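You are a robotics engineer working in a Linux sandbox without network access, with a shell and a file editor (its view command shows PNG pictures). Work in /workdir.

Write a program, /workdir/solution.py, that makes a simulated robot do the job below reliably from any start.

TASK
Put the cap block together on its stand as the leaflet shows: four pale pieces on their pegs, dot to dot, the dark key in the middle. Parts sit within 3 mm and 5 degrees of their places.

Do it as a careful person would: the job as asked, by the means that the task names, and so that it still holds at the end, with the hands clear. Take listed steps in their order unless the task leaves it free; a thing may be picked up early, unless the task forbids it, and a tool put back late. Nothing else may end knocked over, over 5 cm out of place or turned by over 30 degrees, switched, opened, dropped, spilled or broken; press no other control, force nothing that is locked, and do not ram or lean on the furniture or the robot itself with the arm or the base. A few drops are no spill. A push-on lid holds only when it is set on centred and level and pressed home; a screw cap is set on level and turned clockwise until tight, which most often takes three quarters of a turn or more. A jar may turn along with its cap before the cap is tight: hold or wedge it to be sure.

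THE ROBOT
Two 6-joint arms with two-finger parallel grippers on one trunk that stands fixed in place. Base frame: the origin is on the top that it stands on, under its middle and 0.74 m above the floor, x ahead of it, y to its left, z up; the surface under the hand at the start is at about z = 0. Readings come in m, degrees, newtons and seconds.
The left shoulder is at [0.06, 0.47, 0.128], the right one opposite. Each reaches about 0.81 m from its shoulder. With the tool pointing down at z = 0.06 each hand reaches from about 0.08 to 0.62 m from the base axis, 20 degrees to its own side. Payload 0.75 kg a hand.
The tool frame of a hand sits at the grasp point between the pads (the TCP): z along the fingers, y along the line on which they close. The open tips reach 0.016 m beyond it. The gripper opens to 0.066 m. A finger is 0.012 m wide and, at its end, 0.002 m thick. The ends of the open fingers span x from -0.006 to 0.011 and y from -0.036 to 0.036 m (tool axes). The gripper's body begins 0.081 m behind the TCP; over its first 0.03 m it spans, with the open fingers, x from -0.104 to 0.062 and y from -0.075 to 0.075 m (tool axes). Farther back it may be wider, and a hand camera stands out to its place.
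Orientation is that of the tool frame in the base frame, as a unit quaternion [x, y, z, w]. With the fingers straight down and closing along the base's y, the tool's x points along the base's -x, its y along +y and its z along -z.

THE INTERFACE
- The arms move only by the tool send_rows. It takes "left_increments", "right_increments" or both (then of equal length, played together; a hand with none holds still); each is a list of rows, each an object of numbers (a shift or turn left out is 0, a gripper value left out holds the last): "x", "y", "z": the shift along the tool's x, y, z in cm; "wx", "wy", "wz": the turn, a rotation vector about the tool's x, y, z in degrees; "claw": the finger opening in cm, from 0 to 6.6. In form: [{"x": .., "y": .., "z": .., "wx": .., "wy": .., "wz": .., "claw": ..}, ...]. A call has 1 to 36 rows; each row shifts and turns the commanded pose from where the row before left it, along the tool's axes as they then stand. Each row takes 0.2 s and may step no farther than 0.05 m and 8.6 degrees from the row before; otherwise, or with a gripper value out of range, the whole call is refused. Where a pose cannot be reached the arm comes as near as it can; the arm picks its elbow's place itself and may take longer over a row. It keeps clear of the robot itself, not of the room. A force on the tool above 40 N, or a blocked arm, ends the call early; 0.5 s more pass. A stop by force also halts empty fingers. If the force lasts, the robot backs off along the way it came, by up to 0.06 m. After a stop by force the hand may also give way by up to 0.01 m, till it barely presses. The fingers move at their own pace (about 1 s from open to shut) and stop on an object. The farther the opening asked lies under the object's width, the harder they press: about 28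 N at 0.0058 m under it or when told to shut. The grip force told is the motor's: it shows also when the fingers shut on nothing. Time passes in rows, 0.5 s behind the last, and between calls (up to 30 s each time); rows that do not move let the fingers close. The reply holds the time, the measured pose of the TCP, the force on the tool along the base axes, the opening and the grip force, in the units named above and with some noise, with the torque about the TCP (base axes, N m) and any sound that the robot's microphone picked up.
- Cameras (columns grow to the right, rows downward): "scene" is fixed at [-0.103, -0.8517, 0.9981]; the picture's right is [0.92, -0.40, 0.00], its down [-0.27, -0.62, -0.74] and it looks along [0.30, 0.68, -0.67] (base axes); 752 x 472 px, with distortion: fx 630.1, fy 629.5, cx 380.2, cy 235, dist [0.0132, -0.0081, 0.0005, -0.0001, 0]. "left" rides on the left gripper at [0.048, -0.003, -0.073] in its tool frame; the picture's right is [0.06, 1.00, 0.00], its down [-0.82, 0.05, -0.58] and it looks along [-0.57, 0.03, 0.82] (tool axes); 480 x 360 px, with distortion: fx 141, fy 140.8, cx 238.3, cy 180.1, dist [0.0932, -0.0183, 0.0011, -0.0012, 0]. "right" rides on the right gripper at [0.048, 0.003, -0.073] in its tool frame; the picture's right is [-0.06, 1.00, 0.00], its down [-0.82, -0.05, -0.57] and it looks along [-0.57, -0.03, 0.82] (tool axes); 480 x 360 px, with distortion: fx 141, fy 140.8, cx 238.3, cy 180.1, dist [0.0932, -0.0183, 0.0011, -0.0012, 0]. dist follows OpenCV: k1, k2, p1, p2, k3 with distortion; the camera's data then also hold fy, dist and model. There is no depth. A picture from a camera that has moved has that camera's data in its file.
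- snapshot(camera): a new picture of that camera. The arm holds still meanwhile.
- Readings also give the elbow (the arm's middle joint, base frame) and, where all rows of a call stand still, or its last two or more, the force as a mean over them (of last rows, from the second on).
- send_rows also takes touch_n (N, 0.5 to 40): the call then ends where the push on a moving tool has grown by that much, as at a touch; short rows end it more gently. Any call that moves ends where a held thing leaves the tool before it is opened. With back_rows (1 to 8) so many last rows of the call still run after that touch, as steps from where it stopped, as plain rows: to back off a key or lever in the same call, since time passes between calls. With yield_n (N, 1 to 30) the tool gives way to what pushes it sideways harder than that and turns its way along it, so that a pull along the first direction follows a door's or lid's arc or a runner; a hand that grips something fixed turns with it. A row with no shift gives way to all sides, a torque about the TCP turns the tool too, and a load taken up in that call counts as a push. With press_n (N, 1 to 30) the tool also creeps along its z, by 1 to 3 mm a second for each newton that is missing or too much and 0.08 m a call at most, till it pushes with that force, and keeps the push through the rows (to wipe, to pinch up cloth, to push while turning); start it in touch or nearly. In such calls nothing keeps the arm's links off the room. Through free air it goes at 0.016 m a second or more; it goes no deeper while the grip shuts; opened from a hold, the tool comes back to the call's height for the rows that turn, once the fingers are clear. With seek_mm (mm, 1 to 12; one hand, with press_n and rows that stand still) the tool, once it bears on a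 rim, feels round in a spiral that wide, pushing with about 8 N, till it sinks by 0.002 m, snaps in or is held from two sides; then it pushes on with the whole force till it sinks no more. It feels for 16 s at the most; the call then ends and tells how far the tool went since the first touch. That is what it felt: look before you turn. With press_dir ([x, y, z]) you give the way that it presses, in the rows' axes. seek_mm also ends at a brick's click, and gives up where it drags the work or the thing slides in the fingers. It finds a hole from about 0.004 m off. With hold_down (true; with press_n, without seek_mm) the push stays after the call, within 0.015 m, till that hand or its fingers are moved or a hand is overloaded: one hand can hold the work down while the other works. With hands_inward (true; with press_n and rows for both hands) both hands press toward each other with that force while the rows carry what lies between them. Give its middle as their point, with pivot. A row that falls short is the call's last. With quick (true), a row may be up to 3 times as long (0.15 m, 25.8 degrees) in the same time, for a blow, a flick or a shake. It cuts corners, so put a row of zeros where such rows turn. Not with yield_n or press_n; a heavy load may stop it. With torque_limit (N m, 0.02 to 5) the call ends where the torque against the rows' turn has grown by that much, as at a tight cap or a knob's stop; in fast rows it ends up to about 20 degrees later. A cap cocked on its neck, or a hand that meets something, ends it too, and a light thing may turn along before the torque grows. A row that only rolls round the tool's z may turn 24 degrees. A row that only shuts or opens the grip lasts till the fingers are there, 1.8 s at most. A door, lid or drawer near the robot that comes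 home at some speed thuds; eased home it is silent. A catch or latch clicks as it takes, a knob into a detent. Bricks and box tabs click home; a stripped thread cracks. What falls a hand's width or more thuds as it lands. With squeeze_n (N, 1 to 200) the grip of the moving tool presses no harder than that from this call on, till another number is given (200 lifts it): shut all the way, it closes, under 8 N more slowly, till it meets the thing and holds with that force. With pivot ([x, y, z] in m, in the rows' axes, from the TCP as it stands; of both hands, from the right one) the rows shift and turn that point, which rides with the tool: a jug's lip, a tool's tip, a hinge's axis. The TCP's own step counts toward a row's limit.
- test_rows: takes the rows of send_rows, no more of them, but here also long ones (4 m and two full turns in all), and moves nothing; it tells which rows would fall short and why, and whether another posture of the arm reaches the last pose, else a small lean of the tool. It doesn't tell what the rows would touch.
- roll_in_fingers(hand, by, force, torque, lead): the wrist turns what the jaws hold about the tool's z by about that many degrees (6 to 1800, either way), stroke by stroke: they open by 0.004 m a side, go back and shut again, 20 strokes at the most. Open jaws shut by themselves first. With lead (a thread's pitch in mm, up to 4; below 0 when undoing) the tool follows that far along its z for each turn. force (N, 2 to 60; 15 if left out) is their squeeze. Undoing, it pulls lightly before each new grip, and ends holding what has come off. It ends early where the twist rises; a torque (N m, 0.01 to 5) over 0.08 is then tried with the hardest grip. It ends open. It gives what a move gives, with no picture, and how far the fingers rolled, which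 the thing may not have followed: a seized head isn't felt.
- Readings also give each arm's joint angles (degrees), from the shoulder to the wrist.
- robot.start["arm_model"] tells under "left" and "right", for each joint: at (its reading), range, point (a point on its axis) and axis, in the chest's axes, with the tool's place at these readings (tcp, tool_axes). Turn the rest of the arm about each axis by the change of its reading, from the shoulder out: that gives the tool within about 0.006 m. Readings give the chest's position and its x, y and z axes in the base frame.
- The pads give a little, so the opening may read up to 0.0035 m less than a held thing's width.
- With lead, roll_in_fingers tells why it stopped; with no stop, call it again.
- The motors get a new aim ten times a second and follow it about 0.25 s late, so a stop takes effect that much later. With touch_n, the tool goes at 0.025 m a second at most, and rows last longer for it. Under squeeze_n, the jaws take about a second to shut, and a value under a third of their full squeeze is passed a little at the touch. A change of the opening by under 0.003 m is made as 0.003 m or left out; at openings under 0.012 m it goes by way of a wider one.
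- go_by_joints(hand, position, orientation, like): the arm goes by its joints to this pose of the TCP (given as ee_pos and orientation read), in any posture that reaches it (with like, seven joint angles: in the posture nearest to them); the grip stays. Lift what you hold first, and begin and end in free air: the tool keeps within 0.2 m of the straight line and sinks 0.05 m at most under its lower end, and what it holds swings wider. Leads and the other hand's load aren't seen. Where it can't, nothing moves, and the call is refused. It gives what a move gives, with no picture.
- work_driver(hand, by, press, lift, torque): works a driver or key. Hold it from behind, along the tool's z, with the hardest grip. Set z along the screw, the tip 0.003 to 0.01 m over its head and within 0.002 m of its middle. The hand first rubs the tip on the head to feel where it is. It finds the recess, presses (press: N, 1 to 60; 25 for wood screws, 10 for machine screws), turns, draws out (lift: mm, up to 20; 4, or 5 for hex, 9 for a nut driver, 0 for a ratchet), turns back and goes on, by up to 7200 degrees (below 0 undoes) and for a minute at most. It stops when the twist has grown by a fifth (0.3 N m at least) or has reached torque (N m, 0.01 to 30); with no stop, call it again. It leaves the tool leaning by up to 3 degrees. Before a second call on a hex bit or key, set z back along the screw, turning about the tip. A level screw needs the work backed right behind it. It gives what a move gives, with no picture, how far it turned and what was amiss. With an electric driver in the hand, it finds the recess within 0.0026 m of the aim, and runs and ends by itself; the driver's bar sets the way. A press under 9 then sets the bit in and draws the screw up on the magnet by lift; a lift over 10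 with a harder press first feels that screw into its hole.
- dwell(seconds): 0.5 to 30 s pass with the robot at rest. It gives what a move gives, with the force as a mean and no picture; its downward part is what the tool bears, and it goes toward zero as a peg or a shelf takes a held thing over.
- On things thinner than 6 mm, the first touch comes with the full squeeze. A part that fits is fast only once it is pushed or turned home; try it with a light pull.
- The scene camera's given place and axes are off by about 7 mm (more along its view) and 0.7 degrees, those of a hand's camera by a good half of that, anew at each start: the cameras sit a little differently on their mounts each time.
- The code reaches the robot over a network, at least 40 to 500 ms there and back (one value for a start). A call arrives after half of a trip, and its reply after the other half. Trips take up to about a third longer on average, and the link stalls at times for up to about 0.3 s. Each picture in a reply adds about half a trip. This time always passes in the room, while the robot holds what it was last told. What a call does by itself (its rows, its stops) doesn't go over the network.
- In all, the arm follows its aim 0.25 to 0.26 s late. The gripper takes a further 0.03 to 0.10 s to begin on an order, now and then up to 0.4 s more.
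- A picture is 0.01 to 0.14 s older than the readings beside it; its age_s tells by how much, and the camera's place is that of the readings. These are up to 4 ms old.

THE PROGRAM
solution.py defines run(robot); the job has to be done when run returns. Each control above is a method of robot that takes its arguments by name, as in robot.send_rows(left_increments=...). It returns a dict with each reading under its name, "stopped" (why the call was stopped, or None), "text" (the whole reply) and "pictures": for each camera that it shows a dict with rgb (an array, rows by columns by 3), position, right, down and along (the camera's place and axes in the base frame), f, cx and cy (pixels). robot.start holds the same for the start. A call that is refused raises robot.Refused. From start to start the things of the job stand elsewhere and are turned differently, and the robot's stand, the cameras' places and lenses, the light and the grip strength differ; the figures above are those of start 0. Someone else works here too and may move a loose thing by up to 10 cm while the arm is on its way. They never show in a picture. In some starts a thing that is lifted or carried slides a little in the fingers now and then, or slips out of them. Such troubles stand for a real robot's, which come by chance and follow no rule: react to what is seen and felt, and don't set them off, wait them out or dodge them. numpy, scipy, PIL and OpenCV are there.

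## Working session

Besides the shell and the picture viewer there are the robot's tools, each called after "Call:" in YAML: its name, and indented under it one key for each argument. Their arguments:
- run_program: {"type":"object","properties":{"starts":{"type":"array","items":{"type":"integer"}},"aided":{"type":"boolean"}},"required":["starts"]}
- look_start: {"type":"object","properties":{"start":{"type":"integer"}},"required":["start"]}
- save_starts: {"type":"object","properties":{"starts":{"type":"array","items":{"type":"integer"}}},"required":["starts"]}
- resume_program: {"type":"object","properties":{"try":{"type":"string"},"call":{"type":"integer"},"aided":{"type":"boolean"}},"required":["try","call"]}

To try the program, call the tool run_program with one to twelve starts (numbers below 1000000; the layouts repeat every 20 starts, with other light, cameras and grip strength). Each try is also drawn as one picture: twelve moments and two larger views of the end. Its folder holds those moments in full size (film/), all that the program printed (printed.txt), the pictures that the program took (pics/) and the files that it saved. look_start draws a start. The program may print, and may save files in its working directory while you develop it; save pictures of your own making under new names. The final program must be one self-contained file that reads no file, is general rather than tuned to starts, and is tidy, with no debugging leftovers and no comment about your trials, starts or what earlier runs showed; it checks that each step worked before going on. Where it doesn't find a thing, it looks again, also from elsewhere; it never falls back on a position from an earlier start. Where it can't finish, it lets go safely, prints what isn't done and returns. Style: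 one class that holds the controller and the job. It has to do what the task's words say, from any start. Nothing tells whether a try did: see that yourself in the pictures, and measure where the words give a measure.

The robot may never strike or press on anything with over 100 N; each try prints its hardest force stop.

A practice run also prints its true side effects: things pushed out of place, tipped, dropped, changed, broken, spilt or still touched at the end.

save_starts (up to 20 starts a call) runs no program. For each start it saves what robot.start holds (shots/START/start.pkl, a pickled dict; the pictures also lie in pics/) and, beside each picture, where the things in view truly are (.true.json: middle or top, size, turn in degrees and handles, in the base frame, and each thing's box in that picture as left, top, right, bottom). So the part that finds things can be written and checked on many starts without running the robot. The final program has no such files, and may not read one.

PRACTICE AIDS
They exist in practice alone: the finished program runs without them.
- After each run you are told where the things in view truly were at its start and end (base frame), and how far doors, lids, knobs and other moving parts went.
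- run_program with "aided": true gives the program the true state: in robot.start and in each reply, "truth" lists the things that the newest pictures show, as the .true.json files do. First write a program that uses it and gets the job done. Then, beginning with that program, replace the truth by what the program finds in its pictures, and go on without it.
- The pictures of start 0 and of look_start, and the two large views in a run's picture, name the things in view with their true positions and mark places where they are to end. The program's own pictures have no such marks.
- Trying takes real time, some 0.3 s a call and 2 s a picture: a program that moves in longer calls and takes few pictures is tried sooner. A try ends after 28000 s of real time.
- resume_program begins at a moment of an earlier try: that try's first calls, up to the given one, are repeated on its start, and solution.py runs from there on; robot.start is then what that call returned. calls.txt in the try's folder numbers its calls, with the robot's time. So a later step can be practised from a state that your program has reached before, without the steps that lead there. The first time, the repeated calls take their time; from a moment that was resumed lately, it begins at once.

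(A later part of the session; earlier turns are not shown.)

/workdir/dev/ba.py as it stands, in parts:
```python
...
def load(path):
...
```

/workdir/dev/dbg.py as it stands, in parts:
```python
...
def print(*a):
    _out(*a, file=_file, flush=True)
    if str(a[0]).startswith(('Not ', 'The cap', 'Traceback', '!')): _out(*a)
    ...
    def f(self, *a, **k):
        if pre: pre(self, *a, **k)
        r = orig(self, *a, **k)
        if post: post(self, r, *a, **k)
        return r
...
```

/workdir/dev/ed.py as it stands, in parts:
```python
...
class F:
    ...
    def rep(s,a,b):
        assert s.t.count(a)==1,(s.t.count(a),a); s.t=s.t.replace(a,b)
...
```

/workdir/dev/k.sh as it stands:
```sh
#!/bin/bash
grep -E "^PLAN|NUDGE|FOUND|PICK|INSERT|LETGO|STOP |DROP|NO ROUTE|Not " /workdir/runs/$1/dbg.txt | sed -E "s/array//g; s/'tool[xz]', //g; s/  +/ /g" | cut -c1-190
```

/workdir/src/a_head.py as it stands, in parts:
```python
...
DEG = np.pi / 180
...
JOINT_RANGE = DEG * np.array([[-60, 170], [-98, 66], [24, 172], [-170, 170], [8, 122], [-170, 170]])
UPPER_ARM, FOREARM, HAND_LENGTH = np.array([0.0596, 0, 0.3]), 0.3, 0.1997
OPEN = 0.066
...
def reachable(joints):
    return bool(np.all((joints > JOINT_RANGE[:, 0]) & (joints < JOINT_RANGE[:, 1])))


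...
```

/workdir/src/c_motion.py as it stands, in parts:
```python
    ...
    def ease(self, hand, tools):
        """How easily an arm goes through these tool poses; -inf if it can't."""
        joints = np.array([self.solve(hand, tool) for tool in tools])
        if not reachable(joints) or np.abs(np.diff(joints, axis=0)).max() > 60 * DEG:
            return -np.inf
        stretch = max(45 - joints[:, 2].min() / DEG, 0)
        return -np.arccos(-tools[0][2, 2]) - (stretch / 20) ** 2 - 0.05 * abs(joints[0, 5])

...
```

```bash
cd /workdir/dev; export OMP_NUM_THREADS=1; python3 - <<'EOF'
import pickle, numpy as np, glob
np.set_printoptions(precision=1, suppress=True, linewidth=200)
L=pickle.load(open('/workdir/runs/037_start118/log.pkl','rb'))
d=[e for e in L if e['kind']=='drive']
q=np.array([e['q'] for e in d])*180/np.pi
print(q[q[:,2]>152])
mx=[]
for r in sorted(glob.glob('/workdir/runs/03[01]_*')):
    L=pickle.load(open(r+'/log.pkl','rb'))
    q=np.array([e['q'] for e in L if e['kind']=='drive'])*180/np.pi
    mx.append(q[:,2].max())
print(np.array(mx))
EOF
grep -n -B3 -A3 "STOP REACH" /workdir/runs/037_start118/dbg.txt | cut -c1-170 | head -60
```

```text
[[  79.1  -25.7  157.4   -4.2   44.1   23.9]
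 [  99.5  -20.7  153.6   -8.7   45.9 -102.8]]
[143.6 143.  151.4 125.9 132.2 126.5 136.9 134.4 138.3 127.8 144.9 147.3 128.3 124.7 138.7 150.4 147.  145.8 145.3 137.  143.2 151.5 136.3 132. ]
481-  #291 fingers right 0.0 0.0 21.7
482-  #292 t657 drive r   at [ 135.19 -246.05   77.11] miss [ 0.11 -0.2   0.87] [-0.   -0.02 -0.09] F[-0.  0.  2.]  
483-  #293 t658 drive r T at [ 135.12 -246.34   69.76] miss [ 0.04 -0.5   0.53] [-0.03 -0.07  0.11] F[0. 1. 3.]  
484:  STOP REACH right hand out of reach, approached as far as the arm can: row 31 (row 31: the arm would meet the robot's body; short by 0.0 m and 0.0 degrees)
485-  #296 t668 drive r   at [  94.54 -292.94  107.33] miss [ 0.21 -0.35  1.12] [ 1.22  0.14 -0.13] F[ 1.  0. -4.]  
486-  #297 fingers right 0.066 0.0659 0.1
487-FIND black side
--
514-  #308 fingers right 0.0 0.0 20.1
515-  #309 t696 drive r   at [ 127.42 -253.11   76.75] miss [-0.01  1.72  0.51] [ 0.15 -0.08  0.17] F[0. 1. 2.]  
516-  #310 t697 drive r T at [ 126.89 -254.17   69.34] miss [-0.52  0.63  0.1 ] [ 0.41  0.2  -0.19] F[-1. -0.  5.]  
517:  STOP REACH right hand out of reach, approached as far as the arm can: row 30 (row 30: the arm would meet the robot's body; short by 0.0 m and 0.0 degrees)
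518-  #313 t708 drive r   at [  83.49 -302.42  109.43] miss [-2.   -1.39  2.26] [ 0.98  0.33 -0.06] F[ 0. -2. -3.]  
519-  #314 fingers right 0.066 0.0659 0.0
520-FIND black side
--
546-  #325 fingers right 0.0 0.0 19.5
547-  #326 t735 drive r   at [ 118.38 -260.37   76.65] miss [ 0.99 -0.21  0.82] [-0.02 -0.03 -0.15] F[-0.  0.  1.]  
548-  #327 t736 drive r T at [ 118.27 -260.06   69.01] miss [0.89 0.07 0.18] [-0.1  -0.09  0.26] F[-1. -1.  8.]  
549:  STOP REACH right hand out of reach, approached as far as the arm can: row 32 (row 32: the arm would meet the robot's body; short by 0.0 m and 0.0 degrees)
550-  #330 t747 drive r   at [  62.18 -294.28  106.02] miss [-0.62  0.33  1.68] [0.46 0.5  0.25] F[ 0. -1. -4.]  
551-  #331 fingers right 0.066 0.0659 0.0
552-FIND black side
--
578-  #342 fingers right 0.0 0.0 19.6
579-  #343 t774 drive r   at [ 111.59 -266.61   75.66] miss [0.01 1.24 0.09] [-0.12 -0.05  0.14] F[-0.  0.  2.]  
580-  #344 t775 drive r T at [ 112.08 -267.98   69.13] miss [ 0.54 -0.18  0.56] [-0.22 -0.04  0.08] F[-1. -1.  4.]  
581:  STOP REACH right hand out of reach, approached as far as the arm can: row 32 (row 32: the arm would meet the robot's body; short by 0.0 m and 0.0 degrees)
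582-  #347 t786 drive r   at [  58.23 -302.75  108.03] miss [0.28 0.45 1.97] [ 0.29  0.32 -0.02] F[-0.  1. -3.]  
583-  #348 fingers right 0.066 0.0659 0.1
584-FIND black side
--
608-  #359 fingers right 0.0 0.0 21.3
609-  #360 t813 drive r   at [ 103.9  -277.59   75.92] miss [ 0.21 -0.72 -0.01] [ 0.   -0.14  0.18] F[-1.  0.  2.]  
610-  #361 t815 drive r T at [ 103.88 -277.57   69.38] miss [ 0.2  -0.73  0.45] [ 0.01 -0.19  0.09] F[-0.  0.  1.]  
611:  STOP REACH right hand out of reach, approached as far as the arm can: row 33 (row 33: the arm would meet the robot's body; short by 0.0 m and 0.0 degrees)
612-  #364 t825 drive r   at [  50.54 -312.14  107.45] miss [-0.25  0.68  1.8 ] [0.59 0.29 0.18] F[ 1.  0. -3.]  
613-  #365 fingers right 0.066 0.0659 0.0
614-FIND black side
--
670-  #392 t884 drive r   at [ 107.27 -267.47   76.28] miss [-2.07  0.42  0.72] [0.09 0.16 0.18] F[-0.  0.  1.]  
671-  #393 t885 drive r   at [ 109.52 -268.67   74.58] miss [ 0.19 -0.79 -0.97] [-0.09  0.23  0.03] F[-0.  1.  2.]  
672-  #394 t886 drive r T at [ 109.8  -267.     68.71] miss [0.53 0.84 0.16] [ 0.04 -0.19 -0.16] F[-1. -1.  7.]  
673:  STOP REACH right hand out of reach, approached as far as the arm can: row 31 (row 31: the arm would meet the robot's body; short by 0.0 m and 0.0 degrees)
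674-  #397 t897 drive r   at [  61.58 -309.52  113.74] miss [-0.36  1.14  1.58] [ 1.    0.11 -0.02] F[ 0.  1. -3.]  
675-  #398 fingers right 0.066 0.0659 0.1
676-FIND black side
--
737-  #424 fingers right 0.0 0.0 13.8
738-  #425 t956 drive r   at [ 117.56 -251.91   75.43] miss [-0.88 -0.17 -0.2 ] [-0.3  -0.03  0.38] F[-0. -0.  2.]  
739-  #426 t957 drive r T at [ 119.1  -250.93   68.65] miss [0.71 0.78 0.01] [ 0.29  0.04 -0.08] F[-2. -1.  6.]  
740:  STOP REACH right hand out of reach, approached as far as the arm can: row 32 (row 32: the arm would meet the robot's body; short by 0.0 m and 0.0 degrees)
741-  #429 t968 drive r   at [  74.89 -296.44  108.27] miss [0.   0.45 0.91] [0.89 0.13 0.08] F[ 0.  0. -3.]  
742-  #430 fingers right 0.066 0.0659 0.0
743-FIND black side
--
770-  #442 fingers right 0.0 0.0 22.0
771-  #443 t996 drive r   at [ 113.45 -260.61   76.09] miss [0.14 1.12 0.57] [ 0.22  0.23 -0.26] F[0. 0. 2.]  
772-  #444 t997 drive r T at [ 112.93 -260.99   68.68] miss [-0.34  0.7   0.16] [0.04 0.21 0.13] F[0. 0. 4.]  
773:  STOP REACH right hand out of reach, approached as far as the arm can: row 28 (row 28: the arm would meet the robot's body; short by 0.0 m and 0.0 degrees)
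```

```bash
cd /workdir/src; PYTHONPATH=../dev python3 - <<'EOF'
from ed import F
with F('c_motion.py') as f:
    f.rep('''        if not reachable(joints) or np.abs(np.diff(joints, axis=0)).max() > 60 * DEG:
''', '''        if not reachable(joints) or joints[:, 2].max() > FOLDED or np.abs(np.diff(joints, axis=0)).max() > 60 * DEG:
''')
with F('a_head.py') as f:
    f.rep('''UPPER_ARM, FOREARM''', '''FOLDED = 155 * DEG  # With the elbow bent farther, a low hand meets the arm's own base.
UPPER_ARM, FOREARM''')
EOF
grep -n "FOLDED" *.py; awk 'length>120' *.py; cd ../dev; export OMP_NUM_THREADS=1; grep -n "^ #21[0-9]\|^ #22[0-9]" ../runs/037_start118/dbg.txt | cut -c1-150; python3 resume.py 037_start118 218
```

```text
a_head.py:42:FOLDED = 155 * DEG  # With the elbow bent farther, a low hand meets the arm's own base.
c_motion.py:224:        if not reachable(joints) or joints[:, 2].max() > FOLDED or np.abs(np.diff(joints, axis=0)).max() > 60 * DEG:
331: #214 see right {'st': '16/18', 'br': '9/9', 'na': '16/27', 'gr': '23/27', 'ke': '26/28'} ['bl', 'gr', 'ke', 'na', 'st']  
338: #216 see right {'st': '29/34', 'br': '9/13', 'na': '20/28', 'gr': '14/18', 'bl': '112/126', 'ke': '19/23'} ['bl', 'gr', 'ke', 'na', 'st']  
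343: #218 see right {'st': '35/42', 'br': '26/30', 'na': '11/15', 'gr': '18/26', 'bl': '110/112'} ['bl', 'br', 'gr', 'na', 'st']  
349: #221 see right {'st': '26/37', 'br': '20/23', 'bl': '128/130'} ['bl', 'br', 'st']  
351: #222 see right {'st': '26/37', 'br': '18/22', 'bl': '127/129'} ['bl', 'br', 'st']  
1666 solution.py
```

Call:
resume_program:
  try: "037_start118"
  call: 218
  aided: true

```text
start 118: the program ran to its end; ended at 1832 s after 607 calls; force stops 0; side effects: none; picture: runs/039_start118/film.png
truly, at the start (base frame, m): brow piece middle [0.112, 0.155, 0.044], turned -95.0 degrees; nape piece middle [0.29, -0.322, 0.043], turned -22.0 degrees; side piece middle [0.285, -0.222, 0.043], turned 82.0 degrees; side piece middle [0.337, 0.29, 0.043], turned -79.0 degrees; block key middle [0.402, 0.071, 0.044], turned 39.0 degrees; cap block leaflet middle [0.569, -0.021, 0.133], turned -93.0 degrees
truly, at the end (base frame, m): brow piece middle [0.178, -0.03, 0.094], turned -90.0 degrees; nape piece middle [0.293, -0.03, 0.093], turned -90.0 degrees; side piece middle [0.235, 0.022, 0.093], turned -90.0 degrees; side piece middle [0.08, -0.277, 0.027], turned -108.0 degrees; block key middle [0.402, 0.071, 0.044], turned 39.0 degrees
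Not done: the block doesn't come together.
Not in the block: black side, key.
cpu 187
```

```bash
cd /workdir; dev/k.sh 039_start118 | head -70; grep -n "drive\|STOP\|fingers" runs/039_start118/dbg.txt | sed -n 1,60p | cut -c1-170
```

```text
PLAN black side [ 194.78 -184.92 26.47] None
NUDGE black side [ 194.78 -184.92 26.47] [ 0.01 -1. 0.01]
PLAN black side [ 186.93 -191.48 25.9 ] None
NUDGE black side [ 186.93 -191.48 25.9 ] [-0. -1. 0.]
PLAN black side [ 178.52 -198.38 25.99] None
NUDGE black side [ 178.52 -198.38 25.99] [ 0. -1. 0.]
PLAN black side [ 171.41 -205.27 26.13] None
NUDGE black side [ 171.41 -205.27 26.13] [ 0. -1. 0.]
PLAN black side [ 164.5 -211.89 26.18] None
NUDGE black side [ 164.5 -211.89 26.18] [ 0. -1. 0.]
PLAN black side [ 155.78 -220.38 26.28] None
NUDGE black side [ 155.78 -220.38 26.28] [ 0. -1. 0.]
PLAN black side [ 149.74 -225.03 26.27] None
NUDGE black side [ 149.74 -225.03 26.27] [ 0. -1. 0.]
PLAN black side [ 142.16 -232.44 26.26] None
NUDGE black side [ 142.16 -232.44 26.26] [ 0. -1. 0.]
PLAN black side [ 132.92 -240.64 26.25] None
NUDGE black side [ 132.92 -240.64 26.25] [-0. -1. 0.]
PLAN black side [ 124.79 -249.29 26.35] None
NUDGE black side [ 124.79 -249.29 26.35] [-0. -1. 0.]
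PLANPUSH black side ('right', 0.024, ([-0.18, -0.18, -0.97]), ([ 68.32, -305.75, 25.45]), ([ 96.61, -277.47, 25.45]))
PLAN black side [ 144.98 -227.86 26.35] None
NUDGE black side [ 144.98 -227.86 26.35] [ 0.01 -1. 0. ]
PLAN black side [ 138.23 -235.3 26.17] None
NUDGE black side [ 138.23 -235.3 26.17] [ 0. -1. 0.]
PLAN black side [ 129.69 -243.33 26.29] None
NUDGE black side [ 129.69 -243.33 26.29] [ 0. -1. 0.]
PLANPUSH black side ('right', 0.024, ([-0.06, 0.06, -1. ]), ([ 207.05, -320.68, 25.94]), ([ 178.76, -292.4 , 25.94]))
PLAN black side [ 112.36 -234.22 26.37] None
NUDGE black side [ 112.36 -234.22 26.37] [ 0.01 -1. -0. ]
PLAN black side [ 103.16 -242.82 26.19] None
NUDGE black side [ 103.16 -242.82 26.19] [ 0. -1. 0.]
PLAN black side [ 96.61 -250.23 26.24] None
NUDGE black side [ 96.61 -250.23 26.24] [-0. -1. 0.]
PLAN black side [ 88.57 -259.5 26.34] None
NUDGE black side [ 88.57 -259.5 26.34] [ 0. -1. 0.]
PLAN black side [ 79.74 -269.2 26.83] None
NUDGE black side [ 79.74 -269.2 26.83] [ 0. -1. 0.]
PLANPUSH black side ('right', 0, ([ 0.26, -0.33, -0.91]), ([ 51.76, -352.75, 24.5 ]), ([ 62.11, -314.11, 24.5 ]))
 STOP REACH right hand out of reach, approached as far as the arm can: row 6 (row 6: the arm would meet the robot's body; short by 0.003 m and 0.0 degrees)
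PLAN black side [ 79.1 -270. 27.09] None
NUDGE black side [ 79.1 -270. 27.09] [ 0.01 -1. 0. ]
PLANPUSH black side ('right', 0, ([ 0.26, -0.33, -0.91]), ([ 51.12, -353.55, 24.5 ]), ([ 61.47, -314.91, 24.5 ]))
 STOP REACH right hand out of reach, approached as far as the arm can: row 7 (row 7: the arm would meet the robot's body; short by 0.012 m and 0.0 degrees)
PLAN black side [ 78.74 -270.09 27.13] None
NUDGE black side [ 78.74 -270.09 27.13] [ 0.01 -1. 0. ]
PLANPUSH black side ('right', 0.024, ([-0.18, -0.18, -0.97]), ([ 22.27, -326.56, 25.45]), ([ 50.55, -298.28, 25.45]))
 STOP REACH right hand out of reach, approached as far as the arm can: row 6 (row 6: the arm would meet the robot's body; short by 0.01 m and 0.0 degrees)
PLAN black side [ 78.45 -269.87 26.66] None
NUDGE black side [ 78.45 -269.87 26.66] [ 0. -1. 0.]
PLANPUSH black side ('right', 0, ([ 0.26, -0.33, -0.91]), ([ 50.47, -353.41, 24.5 ]), ([ 60.82, -314.78, 24.5 ]))
 STOP REACH right hand out of reach, approached as far as the arm can: row 6 (row 6: the arm would meet the robot's body; short by 0.009 m and 0.0 degrees)
PLAN black side [ 78.3 -270.18 26.78] None
NUDGE black side [ 78.3 -270.18 26.78] [ 0.01 -1. 0. ]
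PLANPUSH black side ('right', 0.024, ([ 0.34, -0.1 , -0.94]), ([ 38.88, -327.52, 24.98]), ([ 58.88, -292.88, 24.98]))
 STOP REACH right hand out of reach, approached as far as the arm can: row 6 (row 6: the arm would meet the robot's body; short by 0.006 m and 0.0 degrees)
PLAN black side [ 78.17 -269.93 26.56] None
NUDGE black side [ 78.17 -269.93 26.56] [ 0. -1. 0.]
PLANPUSH black side ('right', 0.024, ([-0.18, -0.18, -0.97]), ([ 21.7 , -326.4 , 25.45]), ([ 49.99, -298.12, 25.45]))
 STOP REACH right hand out of reach, approached as far as the arm can: row 6 (row 6: the arm would meet the robot's body; short by 0.007 m and 0.0 degrees)
PLAN black side [ 78.41 -270.04 26.5 ] None
NUDGE black side [ 78.41 -270.04 26.5 ] [ 0. -1. 0.]
PLANPUSH black side ('right', 0, ([ 0.26, -0.33, -0.91]), ([ 50.43, -353.59, 24.5 ]), ([ 60.78, -314.95, 24.5 ]))
 STOP REACH right hand out of reach, approached as far as the arm can: row 7 (row 7: the arm would meet the robot's body; short by 0.01 m and 0.0 degrees)
PLAN black side [ 78.47 -270.18 26.62] None
NUDGE black side [ 78.47 -270.18 26.62] [ 0.01 -1. 0. ]
PLANPUSH black side ('right', 0, ([ 0.26, -0.33, -0.91]), ([ 50.48, -353.72, 24.5 ]), ([ 60.84, -315.09, 24.5 ]))
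 STOP REACH right hand out of reach, approached as far as the arm can: row 7 (row 7: the arm would meet the robot's body; short by 0.011 m and 0.0 degrees)
PLAN black side [ 78.52 -270.1 27.03] None
NUDGE black side [ 78.52 -270.1 27.03] [ 0.01 -1. -0. ]
4:  #1 t490 drive r   at [ 160.68 -216.06   97.48] miss [-0.5  -0.27  0.98] [-0.14  0.05 -0.04] F[0. 0. 2.]  
7:  #4 fingers right 0.0 0.0 19.3
8:  #5 t494 drive r   at [ 164.26 -212.45   76.86] miss [-1.    0.    0.36] [ 0.23 -0.21  0.21] F[-0.  1.  2.]  
9:  #6 t495 drive r T at [ 164.34 -213.05   69.82] miss [-0.91 -0.6   0.32] [-0.17  0.   -0.16] F[-0.  0.  3.]  
10:  #9 t506 drive r   at [ 120.61 -256.22   87.7 ] miss [-0.72 -1.    0.84] [0.43 0.21 0.28] F[-0.  0. -2.]  
11:  #10 fingers right 0.066 0.0659 0.1
14:  #11 t513 drive r   at [ 209.24 -155.38  242.18] miss [ 1.56  2.7  -4.82] [-0.47  0.14 -0.11] F[-2. -3. -3.]  
21:  #13 t517 drive r   at [ 185.72 -190.87  206.69] miss [-0.95  0.95  1.99] [ 0.02  0.06 -0.25] F[2. 3. 1.]  
27:  #15 t521 drive r   at [ 255.04 -259.82  139.92] miss [ 1.5  -1.13 -1.89] [-0.25 -0.04 -0.  ] F[0. 0. 2.]  
33:  #17 t529 drive r   at [ 158.51 -221.25   97.33] miss [ 0.78 -1.61  1.39] [-0.06 -0.12 -0.05] F[2. 1. 1.]  
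36:  #19 t530 drive r   at [ 157.14 -220.17   96.35] miss [-0.67 -0.33  0.16] [-0.1  -0.16 -0.15] F[0. 0. 1.]  
39:  #21 fingers right 0.0 0.0 21.6
40:  #22 t534 drive r   at [ 161.21 -215.24   76.67] miss [-0.42  1.03  0.48] [ 0.02 -0.01  0.12] F[0. 0. 2.]  
41:  #23 t535 drive r T at [ 163.13 -216.48   69.39] miss [ 1.52 -0.21  0.2 ] [ 0.21  0.31 -0.35] F[-0.  1.  1.]  
42:  #26 t547 drive r   at [ 120.28 -257.48  104.5 ] miss [-1.4  -0.43  0.32] [0.65 0.36 0.08] F[ 1.  0. -3.]  
43:  #27 fingers right 0.066 0.0659 0.1
46:  #28 t553 drive r   at [ 202.74 -164.81  243.45] miss [ 3.37 -0.24 -3.55] [-0.33  0.15 -0.12] F[-2. -4. -2.]  
54:  #30 t557 drive r   at [ 178.85 -197.9   208.15] miss [0.83 0.35 3.21] [0.23 0.19 0.09] F[2. 3. 1.]  
61:  #32 t561 drive r   at [ 245.73 -264.65  137.85] miss [-0.33 -0.65 -4.14] [-0.53  0.07 -0.06] F[ 0. -0.  2.]  
67:  #34 t569 drive r   at [ 152.07 -223.74   96.17] miss [-1.51  0.    0.15] [-0.05  0.18 -0.14] F[-0.  0.  3.]  
70:  #37 fingers right 0.0 0.0 22.1
71:  #38 t573 drive r   at [ 158.3  -221.01   75.75] miss [ 1.   -0.8  -0.45] [-0.16 -0.04 -0.29] F[1. 1. 2.]  
72:  #39 t574 drive r T at [ 157.74 -220.93   70.27] miss [ 0.45 -0.73  1.07] [ 0.32 -0.06 -0.03] F[ 1. -0.  2.]  
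73:  #42 t586 drive r   at [ 113.   -261.23  134.74] miss [-1.13  0.86  1.65] [ 1.06 -0.06  0.42] F[ 1.  0. -2.]  
74:  #43 fingers right 0.066 0.0659 0.0
77:  #44 t592 drive r   at [ 191.27 -171.03  243.11] miss [ 0.8   0.16 -3.89] [-0.82  0.39 -0.03] F[-1. -3. -2.]  
86:  #46 t596 drive r   at [ 169.04 -205.88  207.48] miss [-1.83 -0.75  2.49] [ 0.32 -0.1   0.09] F[2. 3. 2.]  
94:  #48 t600 drive r   at [ 240.56 -269.47  140.12] miss [ 0.74  0.36 -2.03] [-0.42  0.07 -0.1 ] F[-0.  0.  2.]  
101:  #50 t608 drive r   at [ 138.51 -239.93   97.38] miss [-0.81 -2.34  1.17] [-0.4   0.08  0.18] F[0. 1. 1.]  
103:  #52 t609 drive r   at [ 140.26 -238.92   96.37] miss [ 0.62 -0.84  0.15] [-0.06  0.14  0.17] F[ 0. -1.  1.]  
105:  #54 fingers right 0.0 0.0 19.2
106:  #55 t613 drive r   at [ 143.57 -233.88   76.25] miss [0.16 0.42 0.02] [ 0.04 -0.27 -0.39] F[0. 0. 2.]  
107:  #56 t614 drive r T at [ 143.33 -233.03   69.86] miss [-0.08  1.25  0.64] [0.08 0.13 0.02] F[0. 0. 3.]  
108:  #59 t625 drive r   at [ 101.49 -275.27   90.4 ] miss [0.11 1.99 1.45] [0.86 0.41 0.35] F[ 1.  1. -4.]  
109:  #60 fingers right 0.066 0.0659 0.1
112:  #61 t632 drive r   at [ 184.98 -175.89  241.85] miss [ 1.63  2.17 -5.15] [-0.72  0.21 -0.43] F[-1. -3. -2.]  
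119:  #63 t636 drive r   at [ 162.69 -211.66  207.03] miss [-1.49  0.43  2.05] [ 0.18 -0.05  0.22] F[1. 2. 1.]  
127:  #65 t640 drive r   at [ 234.47 -276.46  141.36] miss [ 0.77 -0.64 -0.94] [-0.5   0.04 -0.15] F[ 1. -0.  1.]  
133:  #67 t648 drive r   at [ 129.76 -235.43   94.54] miss [ 0.34 -0.92 -1.18] [-0.08  0.32 -0.38] F[0. 1. 2.]  
136:  #70 fingers right 0.0 0.0 19.3
137:  #71 t652 drive r   at [ 138.41 -234.27   75.56] miss [ 1.05  0.52 -0.33] [0.07 0.08 0.1 ] F[-0.  0.  2.]  
138:  #72 t653 drive r T at [ 137.66 -235.29   69.34] miss [ 0.32 -0.52  0.45] [-0.02  0.11 -0.07] F[0. 0. 2.]  
139:  #75 t665 drive r   at [  80.08 -267.95  102.06] miss [-1.2  -0.87  2.46] [0.22 0.13 0.25] F[ 0.  0. -3.]  
140:  #76 fingers right 0.066 0.0659 0.1
143:  #77 t671 drive r   at [ 174.77 -183.61  243.21] miss [-1.11  0.86 -3.79] [-0.88 -0.11 -0.47] F[-2. -4. -3.]  
151:  #79 t675 drive r   at [ 155.4  -220.96  208.02] miss [-0.21  0.02  2.77] [ 0.31 -0.15  0.1 ] F[1. 3. 2.]  
159:  #81 t679 drive r   at [ 227.1  -284.87  139.93] miss [ 0.74 -1.14 -2.49] [-0.03  0.01 -0.19] F[-0.  1.  2.]  
165:  #83 t688 drive r   at [ 123.36 -239.54   95.75] miss [-0.89 -0.04 -0.1 ] [-0.21  0.06 -0.24] F[1. 0. 2.]  
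168:  #86 fingers right 0.0 0.0 21.9
169:  #87 t691 drive r   at [ 131.63 -239.76   76.82] miss [-0.39 -0.19  0.82] [-0.16  0.02  0.03] F[-1.  1.  2.]  
170:  #88 t693 drive r T at [ 132.66 -239.5    68.84] miss [ 0.64  0.07 -0.16] [ 0.21  0.23 -0.02] F[0. 1. 2.]  
171:  #91 t704 drive r   at [  78.44 -271.93  130.  ] miss [ 0.91 -0.96  0.31] [0.78 0.1  0.01] F[ 0.  1. -2.]  
172:  #92 fingers right 0.066 0.0659 0.0
175:  #93 t710 drive r   at [ 167.39 -191.06  243.9 ] miss [ 0.82  1.59 -3.1 ] [-0.33  0.24 -0.09] F[-1. -4. -2.]  
183:  #95 t714 drive r   at [ 149.36 -226.88  208.14] miss [-0.02 -1.18  2.69] [ 0.06 -0.38  0.34] F[0. 3. 1.]  
190:  #97 t718 drive r   at [ 223.   -287.21  141.88] miss [ 1.71  0.16 -0.64] [-0.13  0.15 -0.16] F[-0.  0.  1.]  
196:  #99 t726 drive r   at [ 109.73 -252.3    95.57] miss [-1.72 -0.67 -0.24] [-0.25  0.12  0.14] F[-0. -0.  3.]  
199:  #102 fingers right 0.0 0.0 22.1
200:  #103 t730 drive r   at [ 120.03 -252.56   78.03] miss [ 0.62 -0.59  2.16] [ 0.15  0.11 -0.05] F[-0.  0.  2.]  
201:  #104 t732 drive r T at [ 120.11 -251.28   69.35] miss [0.72 0.68 0.48] [-0.07 -0.09 -0.04] F[-2. -2.  9.]  
```

View /workdir/runs/039_start118/film.png

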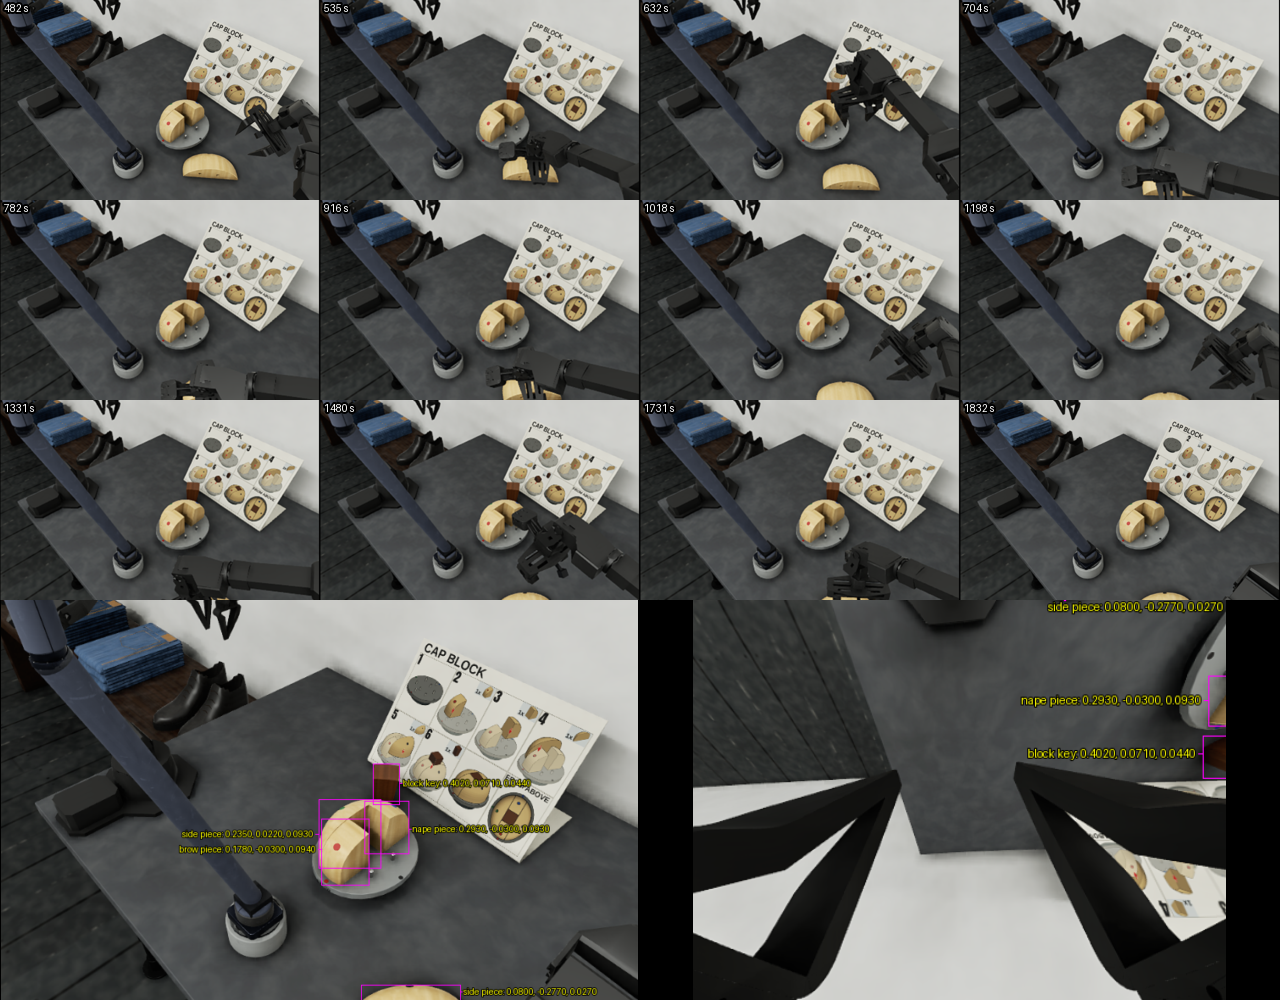

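```bash
cd /workdir; ls -t dev | head -20; cat runs/038_start118/dbg.txt | cut -c1-170 | head -40; for f in $(ls -t dev/*.py | head -4); do echo "--- $f"; head -60 $f; done
```

```text
x4.py
dbg.py
t31.py
t30.py
t29.py
t28.py
t27.py
t26.py
topple.py
x3.py
x2.py
t25.py
sab.py
t24.py
x1.py
k.sh
ev.sh
off.py
o1.txt
o2.txt
NUDGE black side [ 194.78 -184.92   26.47] [ 0.01 -1.    0.01]
  route 18 top 0.156 cpu 0.5
  #1 t490 drive r   at [ 161.1  -215.76   96.78] miss [-0.08  0.03  0.29] [ 0.07 -0.05 -0.04] F[0. 0. 1.]  
  refit brow stand 19 23
 #2 see right {'st': '29/39', 'br': '18/22', 'bl': '126/128'} ['bl', 'br', 'st']  
  refit brow stand 18 22
 #3 see right {'st': '26/38', 'br': '18/22', 'bl': '125/127'} ['bl', 'br', 'st']  
  #4 fingers right 0.0 0.0 20.3
  #5 t494 drive r   at [ 164.46 -212.68   77.21] miss [-0.92  0.01  0.85] [-0.12 -0.05  0.02] F[-0. -0.  2.]  
  #6 t495 drive r T at [ 167.84 -209.64   69.92] miss [-1.21 -0.35  0.56] [ 0.04 -0.02 -0.11] F[-1. -0.  5.]  
!  end tip [ 140. -238.   26.] start [ 168. -210.   54.] [-0.5, -0.3, 2.1] left_ee_pos: [0.2884, 0.4621, 0.3053]
  #9 t506 drive r   at [ 123.77 -254.5   110.16] miss [-0.29 -1.69  1.08] [0.48 0.25 0.3 ] F[ 0.  0. -3.]  
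  #10 fingers right 0.066 0.0659 0.0
FIND black side
  route 10 top 0.247 cpu 0.1
  #11 t513 drive r   at [ 209.51 -155.47  243.71] miss [ 1.74  2.75 -3.29] [-0.44  0.1  -0.11] F[-2. -3. -3.]  
  refit nape stand 16 28
  refit green side stand 19 23
  found black side [ 158.14 -219.46   42.94] [ -0.     0.   -44.67] up [-0. -0.  1.] None 
  keyev 154.1 129
 #12 see right {'st': '36/41', 'br': '8/13', 'na': '14/28', 'gr': '19/23', 'ke': '25/27'} ['bl', 'gr', 'ke', 'na', 'st']  
  route 5 top 0.242 cpu 0.0
  #13 t516 drive r   at [ 156.6  -220.16  224.44] miss [-1.1   0.42  1.98] [ 0.31  0.05 -0.25] F[1. 4. 2.]  
  refit brow stand 20 24
  refit nape stand 19 24
  refit green side stand 15 18
  refit key True 16 19
  keyev 155.0 129
 #14 see right {'st': '28/43', 'br': '20/24', 'na': '18/24', 'gr': '15/18', 'bl': '104/104', 'ke': '15/19'} ['bl', 'br', 'gr', 'ke', 'na', 'st']  
  route 9 top 0.214 cpu 0.1
  #15 t520 drive r   at [ 228.1  -284.83  156.28] miss [ 0.06 -1.46 -2.98] [-0.49  0.03  0.21] F[-0.  1.  2.]  
  refit green side stand 13 19
 #16 see right {'st': '22/33', 'br': '42/46', 'na': '1/1', 'gr': '13/19', 'bl': '119/119'} ['bl', 'br', 'gr', 'st']  
! variant 0.005 10 4 [ 158. -220.   43.] [-0. -0.  1.]
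END brow blk [ 0.45 -0.6   0.39] [-0.08 -0.16 -0.2 ]
END nape blk [ 0.02 -0.05 -0.25] [-0.19 -0.11 -0.11]
END green side blk [0.03 0.41 0.32] [ 0.09  0.13 -0.1 ]
END black side blk [ -74.52 -143.98  -49.94] [ -0.01   0.04 -45.54]
END key blk [166.09 101.23 -50.21] [  0.03  -0.   128.48]
END stand [229.46 -22.83  49.9 ] [-0.01 -0.03  0.82] cpu 3 calls 16
--- dev/x4.py

def _test(job):
    name = 'black side'
    for extra, force, dwell in VARIANTS:
        def roll_up(hand, start, end):
            back = -extra * unit((end - start)[:3, 3] * (1, 1, 0))
            job.slide_to(hand, shift(*back) @ start, touching=True)
            n = 26 - dwell
            step = 100 * (end - start)[:3, 3] @ job.read_tool(hand)[:3, :3] / n
            job.send(hand, [{}] * dwell + [dict(zip("xyz", step.tolist()))] * n + [{}] * 10, press_n=force, press_dir=(-job.read_tool(hand)[2, :3]).tolist())
            print('!  end tip', (apply(job.where(hand), (0, 0, .016)) * 1000).round(), 'start', (apply(start, (0, 0, .016)) * 1000).round(), job.reply[hand + '_wrist_force'], job.reply['text'].split('\n')[1][:150])
            job.anchor(hand)
        job.roll_up = roll_up
        job.nudge(name); job.find(name)
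        print('! variant', extra, force, dwell, (job.middle(name) * 1000).round(), job.where(name)[2, :3])
        if resting(job.where(name)): break
VARIANTS = ((0.005, 10, 4), (0.0, 10, 10), (0.0, 16, 4), (0.01, 16, 4), (0.0, 5, 4))
--- dev/dbg.py


# ================= development logging =================
import pickle, time, traceback
np.set_printoptions(precision=2, suppress=True, linewidth=220)
_LOG = []
_out, _file = print, open('dbg.txt', 'w')
def print(*a):
    _out(*a, file=_file, flush=True)
    if str(a[0]).startswith(('Not ', 'The cap', 'Traceback', '!')): _out(*a)
_KEEP = ('joints', 'command', 'sag', 'heading', 'mount', 'doubted', 'working', 'key_evidence', 'leaflet', 'setbacks', 'offered', 'value', 'parent', 'covariance')
import copy
def _wrap(method, post=None, pre=None):
    orig = getattr(CapBlockJob, method)
    def f(self, *a, **k):
        if pre: pre(self, *a, **k)
        r = orig(self, *a, **k)
        if post: post(self, r, *a, **k)
        return r
    setattr(CapBlockJob, method, f)
def _rel(self, n):
    R = invert(self.where('stand')) @ self.where(n)
    return f"{n} blk {self.in_block(n)*1000} {turn_vector(R)/DEG}"
def _drive(self, r, hand, stops, stride=0.02, touching=False, **k):
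    T = self.tool_at(hand, stops[-1]); H = self.where(hand); n = self.held(hand)
    _LOG.append(dict(kind='drive', hand=hand, goal=stops[-1], q=self.joints[hand], cmd=arm_joints(hand, self.command[hand]), heading=self.heading[hand].copy(), touching=touching, load=n, stride=stride))
    print(f"  #{self._n} t{self.reply['time_s']:.0f} drive {hand[0]} {'T' if touching else ' '} at {H[:3,3]*1000} miss {(H-T)[:3,3]*1000} {turn_vector(H@invert(T))/DEG} F{np.array(self.reply[hand+'_wrist_force']).round()}", '' if r else 'STOPPED', _rel(self, n) if n and self.misfit(n) < 0.13 else '')
def _reply(self, r, hand, reply):
    self._n += 1
    if reply['stopped']: print('  STOP', reply['stopped'][:110])
    for l in reply['text'].split('\n'):
        if 'out of reach' in l: print('  STOP REACH', l[:160])
        if not l.startswith(('left', 'right', 'chest', 'time_s', 'stopped', 'stops so far')): print('  TEXT', l[:200])
    for k in reply:
        if 'sound' in k or 'heard' in k: print('  SOUND', reply[k])
def _view_pre(self, camera):
    self._n += 1; self._pre = dict(kind='view', n=self._n, camera=camera, belief=self.belief(), doubted=set(self.doubted), joints=dict(self.joints), mount=self.mount, reply={k: v for k, v in self.reply.items() if k != 'pictures'}); self._m = None
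def _fitw(self, r, view, names, tries):
    if self._m is None: self._m = r
def _obs(self, r, camera):
    self._pre['after'] = self.belief(); self._pre['doubted_after'] = set(self.doubted); self._pre['leaflet'] = self.leaflet; self._pre['state'] = {k: copy.copy(getattr(self, k)) for k in _KEEP if hasattr(self, k)}; _LOG.append(self._pre)
    n = self.held(camera) if camera in SIDE else None
    print(f" #{self._n} see {camera}", {k[:2]: f'{m.hits}/{m.tested}' for k, m in self._m.items() if m.tested}, sorted(k[:2] for k in r), ('DOUBT', self.doubted) if self.doubted else '',
          (f"grip {invert(self.value[n])[:3,3]*1000} {turn_vector(invert(self.value[n])[:3,:3]@self._grip[:3,:3].T)/DEG} w{self.opening(camera)} " + (_rel(self, n) if self.misfit(n) < 0.13 else '')) if n else '')
def _plan(self, r, name, aside):
    if r: self._grip = r.grip
    print('PLAN', name, 'ASIDE' if aside else '', self.middle(name)*1000, r and (r.hand, 'toolz', r.grip[:3, 2], 'toolx', r.grip[:3, 0], 'at', r.grip[:3, 3]*1000, r.spot is not None and (r.spot[:3, 3], turn_vector(r.spot)/DEG)))
def _search(self, r, view, name):
    if r: print('  found', name, self.middle(name)*1000, turn_vector(self.where(name))/DEG, 'up', self.where(name)[2,:3], self.parent[name], 'free' if self.covariance[SLOT[name],SLOT[name]][0,0] > 1e-6 else '')
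def _refit(self, r, view, name):
    m = self.match(view, name, 3)
    print('  refit', name, r, m.hits, m.tested)
_wrap('drive', _drive); _wrap('take_reply', _reply); _wrap('take_view', pre=_view_pre); _wrap('fit_widely', _fitw); _wrap('observe', _obs)
_wrap('plan_carry', _plan); _wrap('search', _search); _wrap('refit', _refit)
_wrap('set_fingers', lambda s, r, h, o: print(f"  #{s._n} fingers", h, o, s.opening(h), s.reply[h+'_grasp_force']))
_wrap('let_go', lambda s, r, h, n, p: print('LETGO', _rel(s, n), 'misfit', round(s.misfit(n)*1000, 2)))
_wrap('pick', lambda s, r, h, n, g: print('PICK', n, r))
_wrap('insert', lambda s, r, h, n: print('INSERT', n, r))
_wrap('feel_in', lambda s, r, h, n: print(f'  #{s._n} FEEL t', s.reply['time_s'], _rel(s, n)))
_wrap('weigh_key', lambda s, r, v: print('  keyev', round(s.key_evidence, 1), round(turn_vector(s.where('key'))[2]/DEG)))
--- dev/t31.py
import pickle,sys,numpy as np
for run in sys.argv[1:]:
    L=[e for e in pickle.load(open(f'/workdir/runs/{run}/log.pkl','rb')) if e['kind']=='view' and 'reply' in e]
    last=None; out=[]
    for e in L:
        if e['camera']=='scene': continue
        o='left' if e['camera']=='right' else 'right'; p=(o[0],*np.round(np.array(e['reply'][o+'_ee_pos'])*1000).astype(int).tolist())
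        if last is None or p[0]!=last[0] or max(abs(a-b) for a,b in zip(p[1:],last[1:]))>2: out.append(f"#{e['n']}{p}"); last=p
    print(run,' '.join(out[:16]).replace(', ',','))
--- dev/t30.py
from off import *
R=load_run('032_start111'); self=job=job_at(R[283],True); name='key'
shape, place, obstacles = self.shapes[name], self.where(name), self.obstacles(name)
skin=apply(place,shape.skin); print(job.lowest(name), job.doubted, job.parent)
for ahead in ring(1,1,count=8):
    steps=np.linspace(0,0.07,6); rooms=[self.clearance(skin + ahead * step, obstacles) for step in steps]
    P=list(self.pushes(name, ahead))
    stroke = self.plan_stroke(name, place, ((opening, [shift(*ahead * step) @ tool for step in steps], cost) for opening, tool, cost in P))
    print(ahead.round(1),(np.array(rooms)*1000).round(), bool(stroke), round(max(job.headroom(apply(t,np.r_[finger_points(o),job.body]),obstacles) for o,t,c in P),3))
```

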